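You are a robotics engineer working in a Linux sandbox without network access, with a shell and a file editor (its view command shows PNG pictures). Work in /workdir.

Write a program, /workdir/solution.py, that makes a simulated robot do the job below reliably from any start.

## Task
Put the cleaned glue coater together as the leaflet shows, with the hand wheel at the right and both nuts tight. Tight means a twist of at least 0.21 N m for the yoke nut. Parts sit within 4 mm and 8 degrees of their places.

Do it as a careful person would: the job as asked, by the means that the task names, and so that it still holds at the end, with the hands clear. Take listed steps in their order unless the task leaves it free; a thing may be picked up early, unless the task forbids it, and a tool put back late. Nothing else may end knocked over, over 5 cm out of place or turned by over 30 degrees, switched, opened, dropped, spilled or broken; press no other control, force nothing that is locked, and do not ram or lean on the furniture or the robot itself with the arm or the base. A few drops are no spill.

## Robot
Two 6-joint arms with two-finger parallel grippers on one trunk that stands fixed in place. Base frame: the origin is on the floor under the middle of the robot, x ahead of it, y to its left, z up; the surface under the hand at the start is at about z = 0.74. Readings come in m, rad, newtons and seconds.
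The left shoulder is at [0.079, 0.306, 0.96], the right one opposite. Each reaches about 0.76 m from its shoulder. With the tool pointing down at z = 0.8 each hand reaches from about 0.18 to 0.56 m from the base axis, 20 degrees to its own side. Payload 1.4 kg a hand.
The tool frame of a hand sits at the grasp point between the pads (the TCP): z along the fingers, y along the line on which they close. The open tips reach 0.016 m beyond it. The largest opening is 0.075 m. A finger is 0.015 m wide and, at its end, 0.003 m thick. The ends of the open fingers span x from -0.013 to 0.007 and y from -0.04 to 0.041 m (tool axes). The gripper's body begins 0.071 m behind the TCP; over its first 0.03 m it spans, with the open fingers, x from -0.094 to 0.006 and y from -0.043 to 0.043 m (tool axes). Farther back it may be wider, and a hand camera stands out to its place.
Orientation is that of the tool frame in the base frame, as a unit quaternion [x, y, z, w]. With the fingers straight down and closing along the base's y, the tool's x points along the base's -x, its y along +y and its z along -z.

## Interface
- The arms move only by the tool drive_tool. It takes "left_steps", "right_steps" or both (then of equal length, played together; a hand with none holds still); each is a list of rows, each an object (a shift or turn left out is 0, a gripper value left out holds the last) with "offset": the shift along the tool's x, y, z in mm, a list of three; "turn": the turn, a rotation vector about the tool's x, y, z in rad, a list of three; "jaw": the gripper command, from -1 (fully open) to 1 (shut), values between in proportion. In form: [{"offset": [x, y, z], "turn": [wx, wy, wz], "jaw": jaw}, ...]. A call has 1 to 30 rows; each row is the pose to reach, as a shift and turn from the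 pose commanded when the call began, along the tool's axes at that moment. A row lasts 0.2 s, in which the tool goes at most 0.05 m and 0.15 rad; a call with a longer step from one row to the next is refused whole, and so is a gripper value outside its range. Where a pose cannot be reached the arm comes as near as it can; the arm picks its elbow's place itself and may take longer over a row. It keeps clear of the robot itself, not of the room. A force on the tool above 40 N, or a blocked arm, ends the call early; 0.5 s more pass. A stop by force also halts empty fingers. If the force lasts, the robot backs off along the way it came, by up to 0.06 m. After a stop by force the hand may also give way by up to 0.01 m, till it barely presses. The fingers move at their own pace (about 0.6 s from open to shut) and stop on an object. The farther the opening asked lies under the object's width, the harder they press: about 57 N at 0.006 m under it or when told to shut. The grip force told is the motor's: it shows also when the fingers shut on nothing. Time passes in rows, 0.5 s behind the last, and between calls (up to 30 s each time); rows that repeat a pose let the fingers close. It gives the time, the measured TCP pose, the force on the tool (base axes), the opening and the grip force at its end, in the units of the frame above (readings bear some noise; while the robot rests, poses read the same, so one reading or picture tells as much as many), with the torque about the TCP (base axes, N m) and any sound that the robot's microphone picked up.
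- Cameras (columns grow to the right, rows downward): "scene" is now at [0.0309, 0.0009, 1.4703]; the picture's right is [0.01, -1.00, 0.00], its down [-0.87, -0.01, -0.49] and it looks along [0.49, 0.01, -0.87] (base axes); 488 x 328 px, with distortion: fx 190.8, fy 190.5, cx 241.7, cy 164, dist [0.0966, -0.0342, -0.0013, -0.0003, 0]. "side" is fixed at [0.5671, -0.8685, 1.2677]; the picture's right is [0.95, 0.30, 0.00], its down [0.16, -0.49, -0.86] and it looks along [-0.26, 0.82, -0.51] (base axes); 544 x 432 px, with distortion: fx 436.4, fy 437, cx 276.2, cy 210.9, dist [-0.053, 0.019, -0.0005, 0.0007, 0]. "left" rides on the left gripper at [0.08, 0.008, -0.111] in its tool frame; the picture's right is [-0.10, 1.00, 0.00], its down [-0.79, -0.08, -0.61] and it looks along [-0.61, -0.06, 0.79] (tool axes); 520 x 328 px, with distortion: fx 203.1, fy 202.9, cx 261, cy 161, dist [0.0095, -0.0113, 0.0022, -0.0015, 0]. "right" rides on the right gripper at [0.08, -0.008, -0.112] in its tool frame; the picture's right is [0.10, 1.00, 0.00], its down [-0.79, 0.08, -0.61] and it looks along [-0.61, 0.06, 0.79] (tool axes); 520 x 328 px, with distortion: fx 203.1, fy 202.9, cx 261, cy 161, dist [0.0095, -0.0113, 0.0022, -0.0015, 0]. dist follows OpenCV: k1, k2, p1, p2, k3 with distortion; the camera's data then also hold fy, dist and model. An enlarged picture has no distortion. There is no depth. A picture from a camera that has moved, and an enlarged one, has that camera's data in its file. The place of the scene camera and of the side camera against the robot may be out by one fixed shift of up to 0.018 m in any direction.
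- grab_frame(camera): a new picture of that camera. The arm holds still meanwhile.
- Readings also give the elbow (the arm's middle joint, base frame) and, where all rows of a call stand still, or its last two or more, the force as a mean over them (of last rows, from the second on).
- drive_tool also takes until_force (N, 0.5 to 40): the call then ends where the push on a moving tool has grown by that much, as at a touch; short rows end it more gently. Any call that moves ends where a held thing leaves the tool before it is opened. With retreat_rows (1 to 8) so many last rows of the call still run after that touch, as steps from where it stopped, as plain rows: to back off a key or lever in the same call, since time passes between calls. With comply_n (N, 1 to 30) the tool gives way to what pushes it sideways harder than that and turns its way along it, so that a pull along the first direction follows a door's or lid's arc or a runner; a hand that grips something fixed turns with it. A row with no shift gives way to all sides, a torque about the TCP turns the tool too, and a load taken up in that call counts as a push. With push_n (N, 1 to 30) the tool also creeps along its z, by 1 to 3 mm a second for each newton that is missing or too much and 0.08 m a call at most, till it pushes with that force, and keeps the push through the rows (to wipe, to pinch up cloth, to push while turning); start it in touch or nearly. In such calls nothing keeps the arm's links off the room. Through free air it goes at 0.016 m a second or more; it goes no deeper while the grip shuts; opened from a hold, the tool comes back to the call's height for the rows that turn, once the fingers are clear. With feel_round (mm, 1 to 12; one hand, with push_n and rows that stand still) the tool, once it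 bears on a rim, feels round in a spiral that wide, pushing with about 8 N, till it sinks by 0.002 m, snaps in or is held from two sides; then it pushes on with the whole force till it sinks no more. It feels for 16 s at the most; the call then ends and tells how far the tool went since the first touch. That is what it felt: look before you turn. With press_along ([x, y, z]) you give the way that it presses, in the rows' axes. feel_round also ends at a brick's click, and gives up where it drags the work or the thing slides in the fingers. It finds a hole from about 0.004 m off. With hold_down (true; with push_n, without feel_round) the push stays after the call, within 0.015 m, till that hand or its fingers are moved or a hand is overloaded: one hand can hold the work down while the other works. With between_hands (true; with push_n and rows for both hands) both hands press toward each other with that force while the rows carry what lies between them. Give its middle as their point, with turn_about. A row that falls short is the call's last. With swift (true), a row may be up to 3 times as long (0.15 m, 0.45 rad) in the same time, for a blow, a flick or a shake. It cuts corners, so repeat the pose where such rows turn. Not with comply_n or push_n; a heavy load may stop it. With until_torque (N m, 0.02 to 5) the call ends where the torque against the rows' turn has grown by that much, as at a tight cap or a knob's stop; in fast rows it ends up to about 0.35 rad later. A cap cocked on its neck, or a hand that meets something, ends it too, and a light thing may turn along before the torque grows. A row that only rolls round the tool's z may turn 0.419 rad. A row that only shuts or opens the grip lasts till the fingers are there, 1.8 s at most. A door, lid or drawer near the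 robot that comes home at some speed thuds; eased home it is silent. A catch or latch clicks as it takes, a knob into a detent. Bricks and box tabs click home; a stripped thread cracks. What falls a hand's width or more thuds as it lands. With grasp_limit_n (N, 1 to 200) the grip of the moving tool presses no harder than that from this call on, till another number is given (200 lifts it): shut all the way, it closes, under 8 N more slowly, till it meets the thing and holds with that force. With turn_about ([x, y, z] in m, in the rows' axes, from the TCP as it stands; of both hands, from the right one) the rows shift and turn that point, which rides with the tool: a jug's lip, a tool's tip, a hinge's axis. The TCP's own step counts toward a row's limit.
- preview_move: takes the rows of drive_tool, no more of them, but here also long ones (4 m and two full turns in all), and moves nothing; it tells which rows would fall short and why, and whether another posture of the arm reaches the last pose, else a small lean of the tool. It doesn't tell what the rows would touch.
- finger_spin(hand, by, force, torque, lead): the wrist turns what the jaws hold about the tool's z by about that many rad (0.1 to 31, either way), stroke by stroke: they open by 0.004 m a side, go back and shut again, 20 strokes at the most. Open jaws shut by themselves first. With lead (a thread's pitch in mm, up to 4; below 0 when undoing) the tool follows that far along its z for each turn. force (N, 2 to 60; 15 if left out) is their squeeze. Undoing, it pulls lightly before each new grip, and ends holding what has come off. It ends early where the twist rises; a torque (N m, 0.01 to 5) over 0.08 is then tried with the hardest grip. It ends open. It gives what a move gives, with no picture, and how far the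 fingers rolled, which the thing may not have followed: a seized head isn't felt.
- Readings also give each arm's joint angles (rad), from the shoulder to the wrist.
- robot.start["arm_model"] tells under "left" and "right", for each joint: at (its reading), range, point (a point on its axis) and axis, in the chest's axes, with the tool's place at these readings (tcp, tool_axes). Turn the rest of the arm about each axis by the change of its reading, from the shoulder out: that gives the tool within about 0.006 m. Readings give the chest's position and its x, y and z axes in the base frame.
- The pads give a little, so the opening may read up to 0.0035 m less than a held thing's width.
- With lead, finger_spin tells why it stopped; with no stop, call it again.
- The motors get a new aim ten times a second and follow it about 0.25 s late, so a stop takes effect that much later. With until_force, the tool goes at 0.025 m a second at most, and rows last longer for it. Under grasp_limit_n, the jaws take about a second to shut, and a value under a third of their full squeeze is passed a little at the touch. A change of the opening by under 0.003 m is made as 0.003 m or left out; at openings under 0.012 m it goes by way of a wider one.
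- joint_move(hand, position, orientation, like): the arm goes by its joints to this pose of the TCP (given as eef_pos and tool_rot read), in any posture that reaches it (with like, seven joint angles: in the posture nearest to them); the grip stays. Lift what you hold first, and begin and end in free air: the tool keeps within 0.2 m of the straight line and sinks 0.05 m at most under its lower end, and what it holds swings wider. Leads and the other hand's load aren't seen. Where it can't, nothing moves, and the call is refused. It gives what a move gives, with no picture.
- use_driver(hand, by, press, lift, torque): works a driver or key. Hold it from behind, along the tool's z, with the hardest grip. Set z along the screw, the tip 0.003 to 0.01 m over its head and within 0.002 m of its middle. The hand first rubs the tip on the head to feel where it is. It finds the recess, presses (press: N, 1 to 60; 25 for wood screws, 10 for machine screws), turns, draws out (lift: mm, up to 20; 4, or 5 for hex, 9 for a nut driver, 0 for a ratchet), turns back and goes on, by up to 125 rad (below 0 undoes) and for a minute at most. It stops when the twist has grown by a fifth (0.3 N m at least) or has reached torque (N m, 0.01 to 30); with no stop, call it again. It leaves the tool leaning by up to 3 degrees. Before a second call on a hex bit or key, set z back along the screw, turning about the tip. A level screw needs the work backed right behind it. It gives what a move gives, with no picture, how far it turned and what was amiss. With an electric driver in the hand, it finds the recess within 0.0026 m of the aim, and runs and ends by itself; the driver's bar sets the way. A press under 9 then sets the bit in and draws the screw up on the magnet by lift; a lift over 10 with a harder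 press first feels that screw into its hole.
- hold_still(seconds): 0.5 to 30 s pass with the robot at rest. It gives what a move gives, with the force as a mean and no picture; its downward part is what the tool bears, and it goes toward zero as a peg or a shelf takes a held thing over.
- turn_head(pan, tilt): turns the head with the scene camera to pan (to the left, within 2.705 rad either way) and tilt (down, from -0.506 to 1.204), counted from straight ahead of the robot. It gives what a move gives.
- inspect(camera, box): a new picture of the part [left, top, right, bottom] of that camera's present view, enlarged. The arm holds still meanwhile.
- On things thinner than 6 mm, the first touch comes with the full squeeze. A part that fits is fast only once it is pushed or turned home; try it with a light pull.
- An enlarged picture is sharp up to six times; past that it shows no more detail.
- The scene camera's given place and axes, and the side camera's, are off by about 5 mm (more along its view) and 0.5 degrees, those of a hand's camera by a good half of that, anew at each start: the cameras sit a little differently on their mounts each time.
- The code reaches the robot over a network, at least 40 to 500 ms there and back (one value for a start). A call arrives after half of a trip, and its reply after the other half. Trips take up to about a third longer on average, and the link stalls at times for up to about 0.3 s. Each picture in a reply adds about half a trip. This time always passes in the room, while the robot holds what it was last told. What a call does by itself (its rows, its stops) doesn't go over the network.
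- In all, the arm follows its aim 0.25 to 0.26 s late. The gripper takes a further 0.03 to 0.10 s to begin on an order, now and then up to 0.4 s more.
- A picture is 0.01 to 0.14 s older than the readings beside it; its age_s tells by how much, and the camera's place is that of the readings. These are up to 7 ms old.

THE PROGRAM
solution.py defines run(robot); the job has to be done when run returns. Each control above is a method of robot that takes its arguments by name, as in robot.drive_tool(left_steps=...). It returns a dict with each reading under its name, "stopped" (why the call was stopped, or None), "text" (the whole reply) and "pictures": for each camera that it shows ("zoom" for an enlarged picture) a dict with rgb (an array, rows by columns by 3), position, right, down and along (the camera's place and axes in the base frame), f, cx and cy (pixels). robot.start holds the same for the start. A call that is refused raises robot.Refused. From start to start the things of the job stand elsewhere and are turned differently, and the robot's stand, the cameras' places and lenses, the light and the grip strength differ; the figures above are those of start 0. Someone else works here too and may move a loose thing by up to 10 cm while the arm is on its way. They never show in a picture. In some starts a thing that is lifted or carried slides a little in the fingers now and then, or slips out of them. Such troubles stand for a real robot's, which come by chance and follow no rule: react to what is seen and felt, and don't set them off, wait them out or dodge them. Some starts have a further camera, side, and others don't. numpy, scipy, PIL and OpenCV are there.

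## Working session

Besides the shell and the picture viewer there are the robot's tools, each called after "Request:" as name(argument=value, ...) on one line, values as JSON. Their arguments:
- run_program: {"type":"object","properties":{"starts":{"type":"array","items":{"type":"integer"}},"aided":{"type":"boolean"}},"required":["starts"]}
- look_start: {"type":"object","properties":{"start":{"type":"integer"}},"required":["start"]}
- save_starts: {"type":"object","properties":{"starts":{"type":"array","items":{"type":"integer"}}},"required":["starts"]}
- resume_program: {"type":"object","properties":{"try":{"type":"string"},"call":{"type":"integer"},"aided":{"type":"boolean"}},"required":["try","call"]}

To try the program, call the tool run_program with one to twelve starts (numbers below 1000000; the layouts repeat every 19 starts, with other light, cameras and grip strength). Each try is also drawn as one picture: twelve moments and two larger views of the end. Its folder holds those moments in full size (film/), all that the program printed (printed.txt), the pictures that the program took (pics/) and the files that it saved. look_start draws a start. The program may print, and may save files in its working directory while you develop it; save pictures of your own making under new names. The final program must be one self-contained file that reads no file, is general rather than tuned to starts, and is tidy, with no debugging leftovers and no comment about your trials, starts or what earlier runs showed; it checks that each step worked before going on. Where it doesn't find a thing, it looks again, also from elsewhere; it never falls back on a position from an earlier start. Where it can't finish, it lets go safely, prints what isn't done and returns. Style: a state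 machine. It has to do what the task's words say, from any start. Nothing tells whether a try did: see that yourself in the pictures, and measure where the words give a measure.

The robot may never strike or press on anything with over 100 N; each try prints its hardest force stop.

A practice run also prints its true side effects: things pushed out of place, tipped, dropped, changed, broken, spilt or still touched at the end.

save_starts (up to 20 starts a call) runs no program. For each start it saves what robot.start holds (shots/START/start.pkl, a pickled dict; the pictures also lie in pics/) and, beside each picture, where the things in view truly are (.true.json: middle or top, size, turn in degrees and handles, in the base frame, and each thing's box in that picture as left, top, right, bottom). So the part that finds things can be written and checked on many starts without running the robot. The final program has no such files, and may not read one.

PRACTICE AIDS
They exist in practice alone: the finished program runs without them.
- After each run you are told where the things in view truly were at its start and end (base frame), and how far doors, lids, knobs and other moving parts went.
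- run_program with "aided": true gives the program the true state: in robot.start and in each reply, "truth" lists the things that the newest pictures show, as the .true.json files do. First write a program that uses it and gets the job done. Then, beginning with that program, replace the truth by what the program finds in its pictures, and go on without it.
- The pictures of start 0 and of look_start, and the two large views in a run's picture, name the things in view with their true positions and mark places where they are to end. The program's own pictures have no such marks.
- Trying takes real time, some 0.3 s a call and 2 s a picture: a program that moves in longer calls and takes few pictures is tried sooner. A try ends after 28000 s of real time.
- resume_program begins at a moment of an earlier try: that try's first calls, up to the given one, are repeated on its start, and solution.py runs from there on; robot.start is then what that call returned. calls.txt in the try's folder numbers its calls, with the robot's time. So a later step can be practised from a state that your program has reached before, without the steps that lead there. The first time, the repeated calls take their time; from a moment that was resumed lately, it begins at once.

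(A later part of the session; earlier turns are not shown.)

```bash
cd /workdir; cat src/d_reach.py src/e_plan.py
```

```text
# ---------------------------------------------------------------- the arms' reach

HANDS = ("right", "left")
LIMITS = np.array([(-2.583, 3.019), (-1.536, 2.059), (0.035, 3.054), (-1.536, 1.536), (0.035, 3.107),
                   (-2.059, 2.059)])
UPPER_ARM, FOREARM, CRANK, WRIST = 0.264, np.hypot(0.245, 0.06), np.arctan2(0.06, 0.245), 0.074
TO_WRIST = np.array([-0.044, 0, -0.1663])
FLANGE = turn(EY, np.pi / 2) @ pose(-TO_WRIST)


class Linkage:
    """An arm's joints and links, with the errors that its camera has revealed.

    error holds everywhere; drift is the motion that makes up for what is left of
    it near the posture from which the frame was last seen.
    """

    SPREAD = np.r_[[12 * MM] * 3, [1.5 * DEG] * 3, [1.8 * DEG] * 6,
                   np.array([0.06, 0.1, 0.4, 1.2]) * DEG, [1.5 * MM] * 3, [0.35 * DEG] * 3]

    def __init__(self, hand):
        self.side = 1.0 if hand == "right" else -1.0
        self.shoulder = np.array([0.06, -0.3 * self.side, 0.96])
        self.error = np.zeros(len(self.SPREAD))
        self.drift = np.eye(4)
        self.sightings = []

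    def links(self, q):
        s, q = self.side, np.moveaxis(q, -1, 0)
        steps = (hinge(self.shoulder, 2, s * q[0]), hinge(0.02 * EX, 1, q[1]),
                 hinge(UPPER_ARM * EZ, 1, q[2] - np.pi / 2), hinge((0.245, 0, 0.06), 1, q[3]),
                 hinge(WRIST * EX, 2, s * (np.pi / 2 - q[4])), hinge(0 * EX, 0, s * q[5]), FLANGE)
        return list(itertools.accumulate(steps, np.matmul))

    def read_tool(self, q):
        """The tool pose that the robot reads at these joint angles."""
        return self.links(q)[-1]

    def read_joints(self, T):
        """The joint angles at which the robot reads a tool pose, or a stack of them."""
        R = T[..., :3, :3]
        x, y, z = np.moveaxis(T[..., :3, 3] + R @ TO_WRIST - self.shoulder, -1, 0)
        bearing = np.arctan2(y, x)
        c, s = np.cos(bearing)[..., None], np.sin(bearing)[..., None]
        out, across = c * R[..., 0, :] + s * R[..., 1, :], c * R[..., 1, :] - s * R[..., 0, :]
        pitch = np.arctan2(-R[..., 2, 2], out[..., 2])
        u, v = np.hypot(x, y) - 0.02 - WRIST * np.cos(pitch), z + WRIST * np.sin(pitch)
        bend = (u * u + v * v - UPPER_ARM ** 2 - FOREARM ** 2) / (2 * UPPER_ARM * FOREARM)
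        bend = np.where(bend < 1, np.arccos(np.clip(bend, -1, 1)), 1 - bend)
        lift = np.arctan2(u, v) - np.arctan2(FOREARM * np.sin(bend), UPPER_ARM + FOREARM * np.cos(bend))
        return np.stack([self.side * bearing, lift, bend + CRANK, pitch - lift - bend - CRANK + np.pi / 2,
                         np.pi / 2 - self.side * np.arcsin(np.clip(across[..., 2], -1, 1)),
                         self.side * np.arctan2(across[..., 0], across[..., 1])], -1)

    @staticmethod
    def _slip(q, error):
        """How far the links stand from their readings: offsets, and sag under their weight."""
        fore = q[..., 1] + q[..., 2] - np.pi / 2
        hand = fore + q[..., 3]
        wrist = (1.1 + 0.5 * np.sin(q[..., 4])) * np.cos(hand)
        elbow = 5.3 * np.cos(fore - CRANK) + wrist
        loads = np.stack([0 * hand, 8.6 * np.sin(q[..., 1]) + elbow - 7.5, elbow - 5.8, wrist - 0.6,
                          0.5 * np.sin(hand) * np.cos(q[..., 4]), 0 * hand], -1)
        return error[6:12] + loads * np.r_[0, error[12:16], 0]

    def _ends(self, error):
        base = shifted(about(self.shoulder, rot(error[3:6])), error[:3])
        return self.drift @ base, nudged(np.eye(4), error[16:])

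    def tool(self, q, error=None):
        """Where the tool truly is at these joint readings."""
        error = self.error if error is None else error
        base, tip = self._ends(error)
        return base @ self.read_tool(q + self._slip(q, error)) @ tip

    def joints(self, T):
        """The joint readings that truly bring the tool to a pose, or to a stack of them."""
        base, tip = self._ends(self.error)
        q = self.read_joints(inv(base) @ T @ inv(tip))
        return q - self._slip(q - self.error[6:12], self.error)

    @staticmethod
    def slack(q):
        """How far joint angles stay from the limits and from a straight elbow (rad)."""
        room = np.minimum(q - LIMITS[:, 0], LIMITS[:, 1] - q).min(-1)
        return np.minimum(room, (q[..., 2] - CRANK - 0.12) / 2)

    def jacobian(self, q, point):
        """Motion of a point on the tool, and the tool's turn, for each joint's turn."""
        links, s = self.links(q), self.side
        axes = [T[:3, :3] @ a for T, a in zip(links, (s * EZ, EY, EY, EY, -s * EZ, s * EX))]
        return np.array([np.r_[np.cross(a, point - T[:3, 3]), a] for a, T in zip(axes, links)]).T

    def balls(self, q):
        """Centres of balls of 45 mm radius that cover the forearm and wrist, for a stack of angles."""
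        fore = q[:, 1] + q[:, 2] - np.pi / 2
        hand = fore + q[:, 3]
        elbow = np.c_[0.02 + UPPER_ARM * np.sin(q[:, 1]), UPPER_ARM * np.cos(q[:, 1])]
        along = FOREARM * np.c_[np.cos(fore - CRANK), -np.sin(fore - CRANK)]
        wrist = elbow + along + WRIST * np.c_[np.cos(hand), -np.sin(hand)]
        flat = np.stack([elbow + k * along for k in (0, 0.25, 0.5, 0.75, 1)]
                        + [wrist, wrist + 0.06 * np.c_[np.sin(hand), np.cos(hand)]], 1)
        bearing = self.side * q[:, :1]
        local = np.stack([flat[..., 0] * np.cos(bearing), flat[..., 0] * np.sin(bearing), flat[..., 1]], -1)
        return self.shoulder + self.error[:3] + local

    def off_body(self, q):
        """How far the arm stays from the room that the robot keeps free round its body."""
        corners, balls = gripper_corners(self.read_tool(q), WIDEST), self.balls(q) - self.error[:3]
        room = []
        for points, radius in ((corners, 0.0), (balls, 0.04)):
            x, y, z = np.moveaxis(points, -1, 0)
            deck = np.hypot(np.maximum(x - 0.16, 0), np.maximum(z - 0.865, 0))
            room.append(np.minimum(deck, np.hypot(x + 0.043, y) - 0.03).min(1) - radius)
        return np.minimum(*room) - 0.018

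    def sensitivity(self, q):
        """How the tool's true pose changes with each error, in units of its spread."""
        here = self.tool(q)
        return np.array([step_between(here, self.tool(q, self.error + step)) / 0.01
                         for step in np.diag(self.SPREAD) * 0.01]).T

    def learn(self, q, T, spread):
        """Takes in that the tool was seen at T, with this covariance, at these readings."""
        spread = spread + np.diag(np.r_[[0.5 * MM] * 3, [0.1 * DEG] * 3] ** 2)
        self.sightings.append([q, T, np.linalg.inv(spread), self.sensitivity(q)])
        for _ in range(4):
            information, pull = np.eye(len(self.error)), -self.error / self.SPREAD
            for joints, seen, firmness, slopes in self.sightings:
                miss = step_between(self.tool(joints), seen)
                trust = firmness / (1 + miss @ firmness @ miss / 30)
                information += slopes.T @ trust @ slopes
                pull += slopes.T @ trust @ miss
            self.error = self.error + np.linalg.solve(information, pull) * self.SPREAD


# ---------------------------------------------------------------- the bench

TABLE_Z = 0.74
MAT_HEIGHT = 9 * MM
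MAT = Shape([box(-167.5, 167.5, -155, 155, 0, 9)], spacing=6)


class Thing:
    """A part on the bench, in a hand or in its seat."""

    def __init__(self, kind, T):
        self.kind, self.T = kind, T
        self.seat = None

    @property
    def cloud(self):
        return apply(self.T, self.kind.cloud)

    @property
    def place(self):
        return self.T[:3, 3]


class Seat:
    """A part's place in the frame and the way down into it (heights above the seat, mm).

    The part starts down at clear, meets its guides at mouth, and is let go at one
    of drops.  It is first lowered straight, up to pecks times.  Then it meets the
    guides leaning (degrees about x and y) and off to one side (mm along x and y),
    so that an edge catches on them as a shove (N) slides it to the middle.  On its
    way down it is pushed outward (N), past the collar of a roller below it.  The
    fingers then open by spare.
    """

    def __init__(self, kind, at, clear, mouth, drops, pecks, lean, aside, shove=2.5, outward=0, spare=9):
        self.kind, self.at = kind, pose(np.array(at) * MM)
        self.clear, self.mouth, self.drops = clear * MM, mouth * MM, np.array(drops) * MM
        self.pecks, self.lean, self.aside, self.shove = pecks, np.array(lean) * DEG, np.array(aside) * MM, shove
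        self.outward, self.spare = outward * np.sign(at[0]), spare * MM
        self.thing, self.tries = None, 0

    def off(self, T):
        """How far a pose (frame's axes) is from this seat; under 1 the part sits in it."""
        home = self.home(T)
        middle = np.vstack([np.diag(self.kind.shape.low), np.diag(self.kind.shape.high)])
        lifted = (apply(T, middle) - apply(home, middle))[:, 2].max() - (8.5 * MM if self.kind is NUT else 0)
        return max(lifted / (2.4 * MM), norm((T - home)[:2, 3]) / (3.4 * MM), angle_between(T, home) / (7 * DEG))

    def home(self, T):
        """The part's pose in this seat that looks right and is turned most like T (frame's axes)."""
        at = self.kind.nearest(self.at, T)
        if self.kind.axis is not None:
            at[:3, :3] = swing(T[:3, :3] @ self.kind.axis, at[:3, :3] @ self.kind.axis) @ T[:3, :3]
        return at


def leaflet_steps():
    """The seats in the order of the leaflet; those of one step are in one list."""
    def pair(kind, z, *way, y=0, **more):
        return [Seat(kind, (POST_X * s, y * s, z), *way, **more) for s in SIDES]

    slot, groove = (1, (-4.5, 9), (3, -3)), (2, (0, 3), (-3, 0))
    return [[Seat(TROUGH, (0, 0, 25.2), 120, 4.2, (0,), 0, (-4, 2.5), (-3, -3), 2)],
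            pair(LOWER, 36.1, 128, 95.9, (30, 50, 65, 78, 84), *slot),
            [Seat(STEEL, (0, 0, 43.8), 124, 5, (0, 3), *groove, spare=2.4)],
            pair(MIDDLE, 65.1, 112, 79.9, (0, 20, 35, 50, 65), *slot, outward=2),
            [Seat(RUBBER, (0, 0, 85.8), 82, 5, (0, 3), *groove)],
            pair(UPPER, 98.4, 70, 38.1, (0, 12, 22, 28), *slot, outward=2),
            pair(SLEEVE, 111.5, 40, 8.5, (0, 2), 4, (0, 12), (2.5, 0), 1),
            [Seat(YOKE, (0, 0, 127.8), 42, 26, (0, 6), 4, (0, 0), (1.5, 1.5), 1)],
            pair(NUT, 140, 34, 17.8, (8.5,), 6, (-8, 8), (2, 2), 1, y=STUD_Y),
            [Seat(FEED, (0, SOCKET_Y, 39), 45, 13.8, (0, 4), 1, (-6, 4), (-3, -3))]]


class Bench:
    """What is known of the table and the things on it."""

    def __init__(self, frame):
        self.frame = frame
        self.things = [frame]
        self.mats = []
        self.fixtures = self.reserved = np.zeros((0, 3))
        self.front = np.array([1.0, 0.0, -0.2])

    def inside(self, points):
        """How far points lie behind the table's front edge."""
        return points[..., :2] @ self.front[:2] + self.front[2]

    def ground(self, points, swell=0.0):
        """Height of the table or mat under points."""
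        height = np.full(np.shape(points)[:-1], TABLE_Z)
        for T in self.mats:
            local = (points[..., :2] - T[:2, 3]) @ T[:2, :2]
            height[np.all(np.abs(local) < MAT.high[:2] + swell, axis=-1)] = TABLE_Z + MAT_HEIGHT
        return height

    def in_frame(self, T):
        x, y, _ = apply(inv(self.frame.T), T[:3, 3])
        return abs(x) < 0.1 and abs(y) < 0.045

    def move_frame(self, T):
        motion = T @ inv(self.frame.T)
        for thing in self.things:
            if thing.seat or thing is self.frame:
                thing.T = motion @ thing.T

    def cloud(self, without=()):
        return np.vstack([self.fixtures] + [t.cloud for t in self.things if t not in without])

    def clearance(self, linkage, tools, gaps, cloud):
        """How far gripper and arm stay from the cloud, and the gripper from the ground."""
        corners = gripper_corners(tools, gaps)
        above = (corners[..., 2] - self.ground(corners, 3 * MM)).min(1)
        low, high = corners.min((0, 1)) - Field.FAR, corners.max((0, 1)) + Field.FAR
        apart = gripper_clearance(tools, gaps, cloud[np.all((cloud > low) & (cloud < high), axis=1)])
        q = linkage.joints(tools)
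        balls, apart = linkage.balls(q), np.minimum(apart, linkage.off_body(q))
        above = np.minimum(above, balls[..., 2].min(1) - TABLE_Z - 0.06)
        close = balls[..., 2] < cloud[:, 2].max(initial=0) + 0.07
        if close.any():
            room = np.full(close.shape, np.inf)
            room[close] = cKDTree(cloud[::5], balanced_tree=False).query(balls[close], distance_upper_bound=0.08)[0]
            apart = np.minimum(apart, room.min(1) - 0.05)
        return apart, above


# ---------------------------------------------------------------- choosing grips

STAND_OFF = 55 * MM
LIFT = 30 * MM
LEG_COST = 1.6
STROKE_OPENING = 46 * MM
STROKE_STEP = 7.5 * DEG


def ease(slack):
    """Worth of a posture with so much slack in its tightest joint."""
    return np.where(slack > 0.04, -4 * np.maximum(0.28 - slack, 0), -np.inf)


def roominess(apart, above):
    """Worth of so much room to other things and to the ground."""
    worth = -np.maximum(9 * MM - apart, 0) / (6 * MM) - np.maximum(4.5 * MM - above, 0) / (4 * MM)
    return np.where((apart > 2 * MM) & (above > 2.4 * MM), worth, -np.inf)


def outlook(tools):
    """Worth of the hand camera's view, which should come from above."""
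    down = tools[:, 2, :3] @ unit((0.08, 0, -0.111))
    return -1.8 * np.maximum(0.72 - down, 0)


class Station:
    """A pose of a part, and what each grip of each arm is worth there.

    scores (arm, look-alike pose, grip) start from the reach alone and fall as
    they are checked against the things around.
    """

    def __init__(self, bench, linkages, kind, T, cloud):
        self.bench, self.linkages, self.kind, self.T, self.cloud = bench, linkages, kind, T, cloud
        self.grips = kind.grips
        self.lift = LIFT
        if kind is not FRAME and bench.in_frame(T):
            self.lift = max(bench.frame.place[2] + (STUD_TOP + 12) * MM - kind.lowest(T), LIFT)
        self.poses = T @ kind.alike
        self.scores = np.full((len(linkages), len(kind.alike), len(self.grips.G)), -np.inf, np.float32)
        self.checked = np.zeros(self.scores.shape, bool)
        alike, grip = np.nonzero(self._off_the_ground())
        tools = self.poses[alike] @ self.grips.G[grip]
        for arm, linkage in enumerate(linkages):
            slack, live = np.full(len(tools), np.inf), np.arange(len(tools))
            for move in self.moves():
                slack[live] = np.minimum(slack[live], linkage.slack(linkage.joints(move(tools[live]))))
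                live = live[slack[live] > 0]
            self.scores[arm, alike, grip] = ease(slack) + outlook(tools)

    def moves(self):
        return (lambda T: T, lambda T: backed(T, STAND_OFF), lambda T: shifted(T, self.lift * EZ))

    def _off_the_ground(self):
        up = np.einsum("sj,njk->snk", self.poses[:, 2], self.grips.G)
        fingers = (up[..., :3] @ (FINGER_CORNERS * (1, 0, 1)).T
                   - np.abs(up[..., 1:2]) * (FINGER_CORNERS[:, 1] + self.grips.opening[:, None] / 2))
        lowest = up[..., 3] + np.minimum(fingers.min(2), (up[..., :3] @ PALM_CORNERS.T).min(2))
        return lowest > self.bench.ground(self.T[None, :3, 3], -40 * MM)[0] + 2 * MM

    def best(self):
        return self.scores.max(1)

    def tool(self, arm, grip):
        alike = self.scores[arm, :, grip].argmax()
        return self.poses[alike] @ self.grips.G[grip]

    def check(self, arm, grips):
        """Checks each grip's best look-alike pose; tells whether the first was checked before."""
        alike = self.scores[arm][:, grips].argmax(0)
        fresh = ~self.checked[arm, alike, grips] & np.isfinite(self.scores[arm, alike, grips])
        alike, chosen = alike[fresh], grips[fresh]
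        if len(chosen):
            self.scores[arm, alike, chosen] += self.room(arm, self.poses[alike] @ self.grips.G[chosen], chosen)
            self.checked[arm, alike, chosen] = True
        return not fresh[0]

    def _along(self, arm, ways, gaps):
        """Worth of the least room over several poses of each candidate."""
        worth = np.zeros(len(gaps))
        for tools in ways:
            live = np.isfinite(worth)
            if live.any():
                room = self.bench.clearance(self.linkages[arm], tools[live], gaps[live], self.cloud)
                worth[live] = np.minimum(worth[live], roominess(*room))
        return worth

    def room(self, arm, tools, grips):
        ways = [tools, backed(tools, 20 * MM), backed(tools, STAND_OFF)]
        ways += [shifted(tools, h * EZ) for h in np.arange(self.lift, 10 * MM, -25 * MM)]
        return self._along(arm, ways, self.grips.opening[grips])


class SeatStation(Station):
    """A seat in the frame; the part may be let go some way above it."""

    def __init__(self, bench, linkages, seat, cloud):
        self.seat = seat
        self.drop = {}
        super().__init__(bench, linkages, seat.kind, bench.frame.T @ seat.at, cloud)

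    def moves(self):
        seat = self.seat
        return (lambda T: shifted(T, seat.clear * EZ), lambda T: shifted(T, seat.drops[-1] * EZ),
                lambda T: backed(shifted(T, seat.drops[-1] * EZ), STAND_OFF))

    def _off_the_ground(self):
        return np.ones(self.scores.shape[1:], bool)

    def room(self, arm, tools, grips):
        seat, width = self.seat, self.grips.width[grips]
        heights = np.arange(seat.drops[-1], seat.clear + 10 * MM, 15 * MM)
        way_down = self._along(arm, [shifted(tools, h * EZ) for h in heights], width)
        worth = np.full((len(seat.drops), len(tools)), -np.inf)
        live = np.isfinite(way_down)
        for k, drop in reversed(list(enumerate(seat.drops))):
            low = shifted(tools[live], drop * EZ)
            room = self._along(arm, [backed(low, b) for b in (0, 20 * MM, STAND_OFF)], width[live] + seat.spare)
            room[self.linkages[arm].slack(self.linkages[arm].joints(low)) < 0.04] = -np.inf
            worth[k, live] = np.minimum(room, way_down[live]) - 0.5 * (k / len(seat.drops)) ** 2
            worth[k] -= 1.2 * bool(drop and seat.outward)
            live &= np.isfinite(worth[k])
        for tool, k in zip(tools, worth.argmax(0)):
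            self.drop[tool.round(5).tobytes()] = seat.drops[k]
        return worth.max(0)

    def drop_for(self, tool):
        return self.drop[tool.round(5).tobytes()]


class Leg:
    """One carry: an arm takes a part at one station and leaves it at the next."""

    def __init__(self, arm, grip, start, goal):
        self.arm, self.grip, self.start, self.goal = arm, grip, start, goal
        self.take, self.leave = start.tool(arm, grip), goal.tool(arm, grip)
        self.width, self.opening = start.grips.width[grip], start.grips.opening[grip]


def chain(start, goals, rests, count, floor=-np.inf):
    """The best way from start to one of the goals in so many legs, and its worth."""
    worth = start.grips.worth.astype(np.float32)
    layers = [[start]] + [rests] * (count - 1) + [goals]
    tables = {id(layer): np.array([s.best().ravel() for s in layer]) for layer in layers}
    each = np.tile(worth, len(start.linkages))
    for _ in range(400):
        values, holds = [np.zeros(1, np.float32)], []
        for before, after in zip(layers, layers[1:]):
            live = np.isfinite(values[-1])
            holds.append((values[-1][live, None] + tables[id(before)][live]).max(0, initial=-np.inf) + each)
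            values.append((holds[-1] + tables[id(after)]).max(1) - LEG_COST)
        at, total = int(values[-1].argmax()), float(values[-1].max())
        if not total > floor:
            break
        legs, sound = [], True
        for k in reversed(range(count)):
            options = holds[k] + tables[id(layers[k + 1])][at]
            choice = int(options.argmax())
            arm, grip = divmod(choice, len(worth))
            came = int((values[k] + tables[id(layers[k])][:, choice]).argmax())
            rivals = options.reshape(-1, len(worth))[arm]
            batch = np.argsort(-rivals, kind="stable")[:min(60, np.isfinite(rivals).sum())]
            ends = ((layers[k], came), (layers[k + 1], at))
            legs.insert(0, Leg(arm, grip, *(layer[i] for layer, i in ends)))
            for layer, i in ends:
                sound &= layer[i].check(arm, batch)
                tables[id(layer)][i] = layer[i].best().ravel()
            at = came
        if sound:
            return legs, total
    return None, -np.inf


def free_spots(bench, thing, others, count=9):
    """Level places, clear of the other points, where a part can be set down and gripped anew."""
    x, y = np.meshgrid(np.arange(0.22, 0.58, 0.02), np.arange(-0.5, 0.64, 0.02))
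    spots = np.c_[x.ravel(), y.ravel(), 0 * x.ravel()]
    size = min(thing.kind.shape.radius, 0.035)
    height = bench.ground(spots, size + 10 * MM)
    level = height == bench.ground(spots, -size - 10 * MM)
    spots[:, 2] = height
    room = cKDTree(others[::4, :2]).query(spots[:, :2])[0] - size
    merit = np.where(level & (room > 0.025) & (bench.inside(spots) > 0.04), np.minimum(room, 0.08), -np.inf)
    merit -= 0.15 * np.hypot(spots[:, 0] - 0.36, spots[:, 1] - bench.frame.place[1])
    chosen = []
    while len(chosen) < count and np.isfinite(merit.max()):
        chosen.append(spots[merit.argmax()])
        merit[np.linalg.norm(spots - chosen[-1], axis=1) < 0.09] = -np.inf
    return chosen


def rest_poses(bench, thing):
    """Poses in which a part can lie at the free spots."""
    others = np.vstack([bench.cloud([thing]), bench.reserved])
    kind, cloud, spots = thing.kind, cKDTree(others[::3]), free_spots(bench, thing, others)
    poses = []
    for T, spot in itertools.product(kind.stances[::2], spots):
        T = shifted(T, spot - kind.lowest(T) * EZ)
        points = apply(T, kind.cloud[::8])
        if (np.all(bench.ground(points, 6 * MM) <= spot[2]) and bench.inside(points).min() > -0.02
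                and cloud.query(points)[0].min() > 15 * MM):
            poses.append(T)
    return poses


def plan(bench, linkages, thing, seats):
    """The legs that bring a part into one of the seats, or None."""
    cloud = bench.cloud([thing])
    start = Station(bench, linkages, thing.kind, thing.T, cloud)
    goals = [SeatStation(bench, linkages, seat, cloud) for seat in seats]
    legs, worth = chain(start, goals, [], 1)
    rests = None
    for count in (2, 3):
        if worth < -count * LEG_COST - 1.0:
            if rests is None:
                rests = [Station(bench, linkages, thing.kind, T, cloud) for T in rest_poses(bench, thing)]
            if rests:
                other, other_worth = chain(start, goals, rests, count, worth)
                if other:
                    legs, worth = other, other_worth
    return legs, worth


def plan_aside(bench, linkages, thing):
    """The leg that takes a part to a free spot, or None."""
    cloud = bench.cloud([thing])
    rests = [Station(bench, linkages, thing.kind, T, cloud) for T in rest_poses(bench, thing)]
    return chain(Station(bench, linkages, thing.kind, thing.T, cloud), rests, [], 1)[0] if rests else None


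def swept(T, goal):
    """Points of the frame's base on its way to another place."""
    base = FRAME.cloud[FRAME.cloud[:, 2] < 6 * MM][::3]
    return np.vstack([apply(blend(T, goal, share), base) for share in np.linspace(0, 1, 9)])


def berth(bench):
    """The best place in both arms' reach to which the frame can slide without meeting a mat."""
    T = bench.frame.T
    corners = box(*np.c_[FRAME.shape.low, FRAME.shape.high].ravel())[::2]
    edge = np.linspace(corners[[0, 1, 3, 2]], corners[[1, 3, 2, 0]], 12).reshape(-1, 3)
    near = [cKDTree(t.cloud[::6, :2]) for t in bench.things[1:] if abs(t.place[1] - T[1, 3]) < 0.3]
    best, merit = T, -np.inf
    for shift in itertools.product(np.arange(0, -0.26, -0.01), np.arange(-0.1, 0.11, 0.01), [0]):
        goal = shifted(T, shift)
        way = apply(T, edge) + np.linspace(0.15, 1, 7)[:, None, None] * shift
        room = sum(np.all(bench.ground(way, swell) == TABLE_Z) for swell in (4 * MM, 12 * MM, 20 * MM))
        worth = 0.012 * room - abs(goal[0, 3] - 0.39) - 0.25 * abs(goal[1, 3] - 0.03) - 0.1 * abs(shift[1])
        if room and bench.inside(way[-1]).min() > 0.012 and worth > merit:
            worth -= 0.025 * sum(tree.query(way[..., :2])[0].min() < 21 * MM for tree in near)
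            if worth > merit:
                best, merit = goal, worth
    return best


def plan_pull(bench, linkages, goal):
    """The leg that slides the frame to a place, or None."""
    ends = [Station(bench, linkages, FRAME, T, bench.cloud([bench.frame])) for T in (bench.frame.T, goal)]
    way = unit(goal[:3, 3] - bench.frame.place)
    lever = (FRAME.grips.G[:, :3, 3] - (0, -18 * MM, 0)) @ goal[:3, :3].T
    ends[0].scores += 10 * lever @ way - 20 * np.abs(lever @ np.cross(EZ, way))
    legs = chain(ends[0], ends[1:], [], 1)[0]
    return legs and legs[0]


def plan_strokes(bench, linkages, seat):
    """The arm and the row of tool poses, turning clockwise about a nut's stud, that make the best stroke."""
    cloud, angles = bench.cloud([seat.thing]), np.arange(2 * np.pi, -2 * np.pi, -STROKE_STEP)
    spins, best, merit = bench.frame.T @ seat.at @ hinge(3 * MM * EZ, 2, angles), None, 0.0
    for tilt, (arm, linkage) in itertools.product(np.arange(-20, 51, 10) * DEG, enumerate(linkages)):
        tools = spins @ turn(EY, np.pi - tilt) @ pose((1.5 * MM, 0, -10 * MM - 2 * MM * abs(np.sin(tilt))))
        q = linkage.joints(tools)
        good = np.minimum(linkage.slack(q), linkage.slack(linkage.joints(backed(tools, 40 * MM)))) > 0.07
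        if good.any():
            good[good] = bench.clearance(linkage, tools[good], STROKE_OPENING, cloud)[0] > 1.5 * MM
        good[1:] &= np.abs(np.diff(q, axis=0)).max(1) < 0.3
        for first, last in np.flatnonzero(np.diff(np.r_[0, good, 0])).reshape(-1, 2):
            count = min(last - first, 21)
            worth = (count - 3) * np.cos(tilt) ** 4
            if worth > merit:
                start = (first + last - count) // 2
                best, merit = (arm, tools[start:start + count]), worth
    return best
```

```bash
cd /workdir; cat src/f_arm.py src/j_job.py
```

```text
# ---------------------------------------------------------------- moving an arm

NO_PUSH = np.zeros(3)


class Trouble(Exception):
    """A step did not go as it should."""


class NoWay(Trouble):
    """The arm cannot get where it should go; nothing has moved."""


def box_round(camera, points, margin):
    """The part of a camera's picture that shows these points with a margin (m)."""
    pixels, depth = camera.project(points)
    spare = (margin * camera.f / depth)[:, None] * (1 + ((pixels - camera.centre) / camera.f) ** 2)
    low, high = (np.clip(p, 0, camera.size) for p in ((pixels - spare).min(0), (pixels + spare).max(0)))
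    half = camera.size * max(((high - low) / camera.size).max(), 1 / 6) / 2
    middle = np.clip((low + high) / 2, half, camera.size - half)
    return [int(round(v)) for v in np.r_[middle - half, middle + half]]


class Arm:
    """An arm with soft, rubbing joints, its gripper and its camera.

    Poses are true ones.  The aims sent to the robot lie beyond them by what
    friction and loads take away.
    """

    STIFFNESS = np.array([80.0, 80.0, 80.0, 10.0, 10.0, 10.0])
    LAG = np.array([[-4.5, -17, -16, -13, -12, -10], [4, 19, 10, 13, 11, 9]]) * 1e-3
    PARKED = np.array([-1.05, -0.25, 1.85, 1.05, np.pi / 2, 0.0])

    def __init__(self, robot, hand):
        self.robot, self.hand = robot, hand
        self.linkage = Linkage(hand)
        self.lag = self.LAG.copy()
        self.opening = WIDEST
        self.held = self.grip = self.aim = None
        self.push = NO_PUSH
        self._read(robot.start)
        self.camera = View(robot.start["pictures"][hand])
        self.mount = self.read_mount = inv(self.linkage.read_tool(self.q)) @ self.camera.T

    def _read(self, reply):
        self.q = np.delete(np.array(reply[self.hand + "_joint angles"], float), 2)
        self.gap = float(reply[self.hand + "_finger_gap"])
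        self.text = reply["text"]
        self.stopped = reply["stopped"] or ("out of reach" if "hand out of reach" in self.text else None)

    @property
    def tool(self):
        return self.linkage.tool(self.q)

    @property
    def load(self):
        """Pose of the held part."""
        return self.tool @ self.grip

    def call(self, control, **arguments):
        """Calls one of the robot's own routines, which leave the commanded pose unknown."""
        self.aim, self.push = None, NO_PUSH
        try:
            self._read(getattr(self.robot, control)(hand=self.hand, **arguments))
        except self.robot.Refused as refusal:
            raise Trouble(f"{control} was refused: {refusal}")

    def _take_over(self):
        """Makes the commanded pose a known one."""
        aim = self.q + self.lag.mean(0) + self._yielding(self.q, NO_PUSH)
        T = self.linkage.read_tool(aim)
        self.call("joint_move", position=T[:3, 3].tolist(),
                  orientation=Rotation.from_matrix(T[:3, :3]).as_quat().tolist())
        self.aim = aim

    def _rows(self, aims):
        """Splits a series of joint aims into calls whose rows keep the limits."""
        aims = np.vstack([self.aim, aims])
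        while True:
            tools = self.linkage.read_tool(aims)
            steps = inv(tools[:-1]) @ tools[1:]
            long = np.flatnonzero((np.linalg.norm(steps[:, :3, 3], axis=1) > 0.048)
                                  | (np.trace(steps, axis1=1, axis2=2) < 2 + 2 * np.cos(0.145)))
            if not len(long):
                return [aims[k:k + 30] for k in range(1, len(aims), 30)]
            aims = np.insert(aims, long + 1, (aims[long] + aims[long + 1]) / 2, axis=0)

    def _drive(self, aims, **options):
        if self.aim is None:
            self._take_over()
        low, high = LIMITS[:, 0] + 0.004, LIMITS[:, 1] - 0.004
        low[2] = CRANK + 0.04
        jaw = float(np.clip(1 - 2 * self.opening / WIDEST, -1, 1))
        for part in self._rows(np.clip(aims, low, high)):
            back = inv(self.linkage.read_tool(self.aim))
            steps = back @ self.linkage.read_tool(part)
            rows = [{"offset": (T[:3, 3] / MM).tolist(), "turn": rotvec(T).tolist(), "jaw": jaw} for T in steps]
            try:
                self._read(self.robot.drive_tool(**{self.hand + "_steps": rows}, **options))
            except self.robot.Refused as refusal:
                raise Trouble(f"a move was refused: {refusal}")
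            self.aim = part[-1]
            if self.stopped:
                self.aim = None
                raise Trouble(f"the {self.hand} arm was stopped: {self.stopped}")

    def _yielding(self, q, push):
        """How far the joints give under the held part's weight and a push (N) through it."""
        T = self.linkage.read_tool(q)
        if self.held:
            push, T = push + 9.81 * self.held.kind.mass * EZ, T @ self.grip
        return self.linkage.jacobian(q, T[:3, 3])[:3].T @ push / self.STIFFNESS if push.any() else 0.0

    def follow(self, path, pushes=None):
        """Takes the joints through a row of angles each; without pushes it learns their lag."""
        if self.aim is None:
            self._take_over()
        around = np.vstack([self.q, path, path[-1]])
        moving = np.ptp(around, axis=0) > 2e-3
        way, since, aims = np.zeros(6), self.q, []
        for k, q in enumerate(path):
            ahead = around[k + 2] - around[k]
            new = np.where(moving & (np.abs(ahead) > 3e-4), np.sign(ahead), way)
            since, way = np.where(new != way, around[k], since), new
            give = self._yielding(q, NO_PUSH if pushes is None else pushes[k])
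            aims.append(q + self.lag.mean(0) + way * (self.lag[1] - self.lag[0]) / 2 + give)
        self.push = NO_PUSH if pushes is None else pushes[-1]
        self._drive(aims + aims[-1:])
        if pushes is None:
            if norm(self.linkage.tool(path[-1])[:3, 3] - self.tool[:3, 3]) > 15 * MM:
                raise Trouble(f"something is in the {self.hand} arm's way")
            short = np.clip(path[-1] - self.q, -0.012, 0.012) * (way * (path[-1] - since) > 3e-3)
            self.lag += short * np.where(np.array([[-1], [1]]) == way, 0.55, 0.2)
            self.lag = np.clip(self.lag, self.LAG - 0.022, self.LAG + 0.022)

    def _line(self, poses, pace, least):
        """Joint angles along straight lines through the poses, and how far along each row is."""
        way, along = [], []
        for k, (A, B) in enumerate(zip([self.tool, *poses], poses)):
            step = step_between(A, B)
            count = int(max(norm(step[:3]) / pace, 0.15 * norm(step[3:]) / pace, least[k])) + 1
            way += [nudged(A, step * (n + 1) / count) for n in range(count)]
            along += [k + (n + 1) / count for n in range(count)]
        path = self.linkage.joints(np.array(way))
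        if self.linkage.slack(path).min() < min(-0.035, self.linkage.slack(self.q) - 0.01):
            raise NoWay(f"the {self.hand} arm cannot reach where it should go")
        return path, along

    def move(self, *poses, pace=8 * MM):
        """Moves the tool through free air, along straight lines through the poses."""
        self.follow(self._line(poses, pace, [0] * len(poses))[0])

    def press(self, *stages, pace=3 * MM):
        """Moves the tool where it may touch; each stage is a pose and the push (N) to have there."""
        pushes = np.vstack([self.push] + [push for _, push in stages])
        path, along = self._line([T for T, _ in stages], pace, np.linalg.norm(np.diff(pushes, axis=0), axis=1))
        self.follow(path, np.transpose([np.interp(along, range(len(pushes)), p) for p in pushes.T]))

    def relax(self):
        """Stops pressing, and stays where it is."""
        self.press((self.tool, NO_PUSH))

    def settle(self, T, within=1.2 * MM):
        """Works off what a move has left between the tool and a pose."""
        for _ in range(3):
            miss = step_between(self.tool, T)
            if norm(miss[:3]) < within and norm(miss[3:]) < within / 0.08:
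                break
            self.move(T)

    def set_jaws(self, opening, limit=200):
        """Moves the fingers, which press with the limit (N) at most."""
        self.opening = opening
        if self.aim is None:
            self._take_over()
        self._drive([self.aim] * 3, grasp_limit_n=limit)

    def twist(self, point, way):
        """The torque about the upright through a point that the joints' give tells, after a move this way."""
        given = self.aim - self.q - self.lag.mean(0) - way * (self.lag[1] - self.lag[0]) / 2
        noise = np.array([0.4, 0.6, 0.6, 0.05, 0.05, 0.04])
        slopes = self.linkage.jacobian(self.q, self.linkage.read_tool(self.q)[:3] @ inv(self.tool) @ np.r_[point, 1])
        slopes = slopes / noise
        known = np.diag(np.array([5.0, 5.0, 5.0, 0.15, 0.15, 1.0]) ** -2)
        return np.linalg.solve(slopes @ slopes.T + known, slopes @ (given * self.STIFFNESS / noise))[5]

    def look(self, points, margin):
        """An enlarged picture of these points."""
        self.camera.T = self.tool @ self.mount
        picture = self.robot.inspect(camera=self.hand, box=box_round(self.camera, points, margin))
        picture = picture["pictures"]["zoom"]
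        self.q = self.linkage.read_joints(camera_pose(picture) @ inv(self.read_mount))
        return View(picture, self.tool @ self.mount, gripper_screens(self.tool, self.gap))

    def _room(self, bench, path, cloud, tree, wanted):
        """The least room that gripper, arm and held part have at each row of a path."""
        tools = self.linkage.tool(np.asarray(path))
        gap = self.gap if self.held else max(self.gap, self.opening)
        apart, above = bench.clearance(self.linkage, tools, gap, cloud)
        if wanted > Field.FAR:
            apart = np.where(apart < Field.FAR - MM, apart, tree.query(gripper_corners(tools, gap))[0].min(1))
        room = np.minimum(apart, above)
        if self.held:
            points = self.held.kind.cloud[::max(1, len(self.held.kind.cloud) // 250)]
            points = np.array([apply(T @ self.grip, points) for T in tools])
            apart = tree.query(points, distance_upper_bound=0.03)[0] - 2 * MM
            room = np.minimum(room, np.minimum(apart, points[..., 2] - bench.ground(points)).min(1))
        return room

    def _lifted(self, q, height, tuck):
        """A posture like q with the tool at least so high, and drawn toward the shoulder."""
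        T = self.linkage.tool(q)
        inward = unit((self.linkage.shoulder - T[:3, 3]) * (1, 1, 0))
        q = self.linkage.joints(shifted(T, max(height - T[2, 3], 0) * EZ + tuck * inward))
        return np.clip(q, LIMITS[:, 0] + (0.05, 0.05, CRANK + 0.2, 0.05, 0.05, 0.05), LIMITS[:, 1] - 0.05)

    def _spaced(self, postures):
        """Rows of joint angles that lead through the postures, slower at both ends."""
        path = [postures[0]]
        for a, b in zip(postures, postures[1:]):
            step = step_between(self.linkage.read_tool(a), self.linkage.read_tool(b))
            size = max(norm(step[:3]) / 0.028, np.abs(b - a).max() / 0.11)
            path += list(np.linspace(a, b, int(np.ceil(size)) + 1)[1:])
        if len(path) > 1:
            path[1:1] = [0.65 * path[0] + 0.35 * path[1]]
            path[-1:-1] = [path[-1] + share * (path[-2] - path[-1]) for share in (0.45, 0.15)]

    def route(self, bench, goal, wanted=22 * MM):
        """The lowest way to a posture that keeps the wanted room, or else the roomiest."""
        cloud = bench.cloud([self.held])
        tree = cKDTree(cloud[::2], balanced_tree=False)
        ends = self._room(bench, [self.q, goal], cloud, tree, wanted) - 1.5 * MM
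        places = [self.linkage.tool(q)[:3, 3] for q in (self.q, goal)]
        best, least = None, -np.inf
        for tuck, height in itertools.product((0, 0.06, 0.14), (0, 0.84, 0.88, 0.92, 0.96, 1.0, 1.05)):
            ups = [[self._lifted(q, height, t) for t in (0, tuck)] for q in (self.q, goal)]
            path = self._spaced([self.q, *ups[0], *ups[1][::-1], goal])
            tips = self.linkage.tool(path)[:, :3, 3]
            need = np.min([end + 0.25 * np.linalg.norm(tips - p, axis=1) for end, p in zip(ends, places)], 0)
            spare = (self._room(bench, path, cloud, tree, wanted) - np.minimum(need, wanted)).min()
            if spare > least:
                best, least = path, spare
            if least >= 0:
                break
        if least < -0.6 * wanted:
            raise NoWay(f"the {self.hand} arm finds no free way")
        return best

    def travel(self, bench, T):
        if norm(T[:3, 3] - self.tool[:3, 3]) > 0.06 or angle_between(T, self.tool) > 20 * DEG:
            self.linkage.drift = np.eye(4)
        self.follow(self.route(bench, self.linkage.joints(T)))

    def park(self, bench):
        self.linkage.drift = np.eye(4)
        if np.abs(self.q - self.PARKED).max() > 0.2:
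            self.follow(self.route(bench, self.PARKED))


# ---------------------------------------------------------------- the job

class State(enum.Enum):
    SURVEY, CALIBRATE, MAKE_ROOM, PULL, CHOOSE, TAKE, SET_DOWN, FIT, CHECK, SCREW, SEARCH, FINISH, END = range(13)


class Job:
    """The state machine.  Each state is a method that returns the next state."""

    def __init__(self, robot):
        self.robot = robot
        self.arms = [Arm(robot, hand) for hand in HANDS]
        self.linkages = [arm.linkage for arm in self.arms]
        self.steps = leaflet_steps()
        self.bench = self.thing = self.leg = self.berth = None
        self.setbacks = self.pulls = 0
        self.slack_nuts = []

    def run(self, state=State.SURVEY):
        while state is not State.END:
            checkpoint(self, state)
            try:
                state = getattr(self, state.name.lower())()
            except Trouble as trouble:
                state = self.recover(trouble)

    @property
    def arm(self):
        return self.arms[self.leg.arm]

    def calibrate(self):
        for arm in self.arms:
            calibrate(arm, self.bench)
            arm.park(self.bench)
        self.berth = berth(self.bench)
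        return State.MAKE_ROOM

    def make_room(self):
        """Takes loose parts out of the way on which the frame slides into the arms' reach."""
        bench = self.bench
        if norm(self.berth[:3, 3] - bench.frame.place) > 20 * MM and self.pulls < 3:
            bench.reserved = swept(bench.frame.T, self.berth)
            way = cKDTree(bench.reserved[:, :2])
            blocking = [t for t in bench.things[1:] if way.query(t.cloud[:, :2])[0].min() < 18 * MM]
            if not blocking:
                return State.PULL
            for self.thing in blocking:
                legs = plan_aside(bench, self.linkages, self.thing)
                if legs:
                    self.leg = legs[0]
                    return State.TAKE
        self.berth, bench.reserved = None, bench.reserved[:0]
        return State.CHOOSE

    def pull(self):
        """Slides the frame, which is too heavy to lift, toward the robot."""
        bench, self.thing = self.bench, self.bench.frame
        self.pulls += 1
        self.leg = plan_pull(bench, self.linkages, self.berth)
        note("PULL", bench.frame.place, self.berth[:3, 3], self.leg and (HANDS[self.leg.arm], self.leg.width, inv(bench.frame.T)[:3] @ self.leg.take[:, 3]))
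        if not self.leg:
            self.pulls = 3
            return State.MAKE_ROOM
        arm = self.arm
        self.grasp()
        start, force = arm.tool, 6.0
        goal = shifted(start, (self.berth[:3, 3] - bench.frame.place) * (1, 1, 0))
        for _ in range(30):
            here = np.r_[arm.tool[:2, 3], start[2, 3]]
            left = goal[:3, 3] - here
            if norm(left) < 4 * MM or force > 27:
                break
            step = unit(left) * min(norm(left), 15 * MM)
            arm.press((pose(here + step, start[:3, :3]), force * unit(left) + 10 * EZ), pace=4 * MM)
            force += 150 * (here + step - arm.tool[:3, 3]) @ unit(left)
            note("  pull", force, mm(step_between(goal, arm.tool)))
        arm.relax()
        arm.relax()
        T = arm.load
        bench.move_frame(pose(np.r_[T[:2, 3], TABLE_Z], rot(EZ * yaw_of(T))))
        self.let_go(self.leg.opening)
        self.find_frame(arm)
        return State.MAKE_ROOM

    def find_frame(self, arm):
        """Measures the frame anew after it may have moved."""
        bench = self.bench
        for _ in range(3):
            view = arm.look(extent(FRAME.shape, bench.frame.T), 15 * MM)
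            guesses = [bench.frame.T @ turn(EZ, a * 3 * DEG) for a in range(-3, 4)]
            found = locate(view, FRAME.shape, guesses, 25 * MM, prior((0.02, 0.02, 0.004), (0.01, 0.01, 0.1)),
                           screens_near(bench, bench.frame))
            note("find frame", found.share, mm(step_between(bench.frame.T, found.T)))
            if found.share > 0.45:
                return bench.move_frame(found.T)
            arm.follow(arm.route(bench, lookouts(arm, bench, _ + 1)[-1]))
        raise Trouble("the frame is not found")

    def choose(self):
        """Picks the leaflet's next part and the way to its seat."""
        if self.slack_nuts:
            return State.SCREW
        seats = next((free for free in ([s for s in step if not s.thing] for step in self.steps) if free), None)
        if not seats:
            return State.FINISH
        loose = [t for t in self.bench.things if t.kind is seats[0].kind and not t.seat]
        if self.thing in loose:
            loose = [self.thing]
        plans = [(plan(self.bench, self.linkages, thing, seats), thing) for thing in loose]
        if not plans:
            return State.SEARCH
        (legs, worth), self.thing = max(plans, key=lambda p: p[0][1])
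        if not legs:
            raise Trouble(f"no way is found to bring the {self.thing.kind.name} to its place")
        self.leg = legs[0]
        note("PLAN", self.thing.kind.name, len(legs), HANDS[self.leg.arm], self.leg.width * 1000, worth, np.degrees(np.arccos(-self.leg.take[2, 2])), np.degrees(np.arccos(-self.leg.leave[2, 2])))
        return State.TAKE

    def grasp(self):
        """Looks at the thing from close by, and shuts the fingers on it."""
        arm, bench, thing, leg = self.arm, self.bench, self.thing, self.leg
        self.arms[1 - leg.arm].park(bench)
        hold = inv(thing.T) @ leg.take
        arm.opening = leg.opening
        for _ in range(3):
            arm.travel(bench, backed(thing.T @ hold, STAND_OFF))
            views, screens = [arm.look(extent(thing.kind.shape, thing.T), 12 * MM)], screens_near(bench, thing)
            if thing is not bench.frame and bench.in_frame(thing.T) and sight_frame(arm, bench, views, 2 * MM):
                found = fit(views[:1], [(thing.kind.shape, ALONE)], thing.T, prior(0.7 * MM, 1 * DEG), 2 * MM, screens)
            else:
                known = prior(4 * MM, 3 * DEG)
                found = max(locate(views[0], thing.kind.shape, [thing.T], 12 * MM, known, screens),
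                            fit(views, [(thing.kind.shape, ALONE)], thing.T, known, 8 * MM, screens), key=lambda f: f.score)
            miss = step_between(thing.T, found.T)
            note("take", thing.kind.name, found.share, mm(miss))
            if found.share < 0.35:
                raise Trouble(f"the {thing.kind.name} is not where it was")
            thing.T = found.T
            if norm(miss[:3]) < 8 * MM:
                break
        goal = thing.T @ hold
        arm.move(backed(goal, 35 * MM), backed(goal, 20 * MM), goal, pace=6 * MM)
        arm.settle(goal)
        note("  settled", mm(step_between(goal, arm.tool)))
        arm.grip = inv(arm.tool) @ thing.T
        arm.grip[1, 3] = inv(hold)[1, 3]
        arm.set_jaws(0.0)
        note("  gap", arm.gap / MM, leg.width / MM)
        arm.held = thing
        if abs(arm.gap - leg.width + 1 * MM) > 3.5 * MM:
            self.let_go(leg.opening)
            raise Trouble(f"the {thing.kind.name} does not sit right in the fingers")

    def let_go(self, opening):
        arm = self.arm
        if arm.held is not self.bench.frame:
            arm.held.T = arm.load
        arm.held = None
        arm.relax()
        arm.set_jaws(opening)
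        if arm.gap < opening - 1.5 * MM:
            arm.set_jaws(arm.gap - 3 * MM)
        arm.move(backed(arm.tool, STAND_OFF))

    def take(self):
        self.grasp()
        arm = self.arm
        arm.move(shifted(arm.tool, self.leg.start.lift * EZ))
        measure_grip(arm, self.bench, arm.look(extent(self.thing.kind.shape, arm.load), 6 * MM), 2 * MM)
        return State.FIT if isinstance(self.leg.goal, SeatStation) else State.SET_DOWN

    def set_down(self):
        arm, leg = self.arm, self.leg
        goal = self.thing.kind.nearest(leg.goal.T, leg.leave @ arm.grip)
        arm.travel(self.bench, shifted(goal, LIFT * EZ) @ inv(arm.grip))
        arm.press((shifted(goal, -3 * MM * EZ) @ inv(arm.grip), NO_PUSH), pace=5 * MM)
        note("set down", mm(step_between(goal, arm.load)))
        self.let_go(leg.opening)
        self.thing.T = shifted(goal, (self.thing.place - goal[:3, 3]) * (1, 1, 0))
        return State.CHOOSE if self.berth is None else State.MAKE_ROOM

    def fit(self):
        fitting = Fitting(self.arm, self.bench, self.leg)
        fitting.enter()
        fitting.lower()
        self.let_go(self.leg.width + fitting.seat.spare)
        return State.CHECK

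    def check(self):
        """Looks whether the part that was let go sits in its seat."""
        bench, thing, seat = self.bench, self.thing, self.leg.goal.seat
        seat.tries += 1
        T = find_in_seat(self.arm, bench, thing, seat)
        if T is None:
            raise Trouble(f"the {thing.kind.name} does not show in its seat")
        if seat.off(inv(bench.frame.T) @ T) >= 1:
            note("NOT SEATED")
            thing.T = T
            return State.CHOOSE
        thing.seat, seat.thing = seat, thing
        thing.T = shifted(thing.T, (T[:3, 3] - thing.place) * (0.6, 0.6, 1 if thing.kind is NUT else 0.6))
        if thing.kind is NUT:
            self.slack_nuts = [seat] + [t.seat for t in bench.things if t.kind is NUT and t.seat and t is not thing]
        return State.CHOOSE

    def screw(self):
        """Tightens a nut; the first one is tried again after the second."""
        seat = self.slack_nuts[0]
        strokes = plan_strokes(self.bench, self.linkages, seat)
        if not strokes:
            raise Trouble("no arm can turn the nut")
        note("STROKES", strokes[0], len(strokes[1]), np.degrees(np.arccos(-strokes[1][0, 2, 2])))
        self.arms[1 - strokes[0]].park(self.bench)
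        Screwing(self.arms[strokes[0]], self.bench, seat, strokes[1]).tighten()
        self.slack_nuts.pop(0)
        return State.CHOOSE
```

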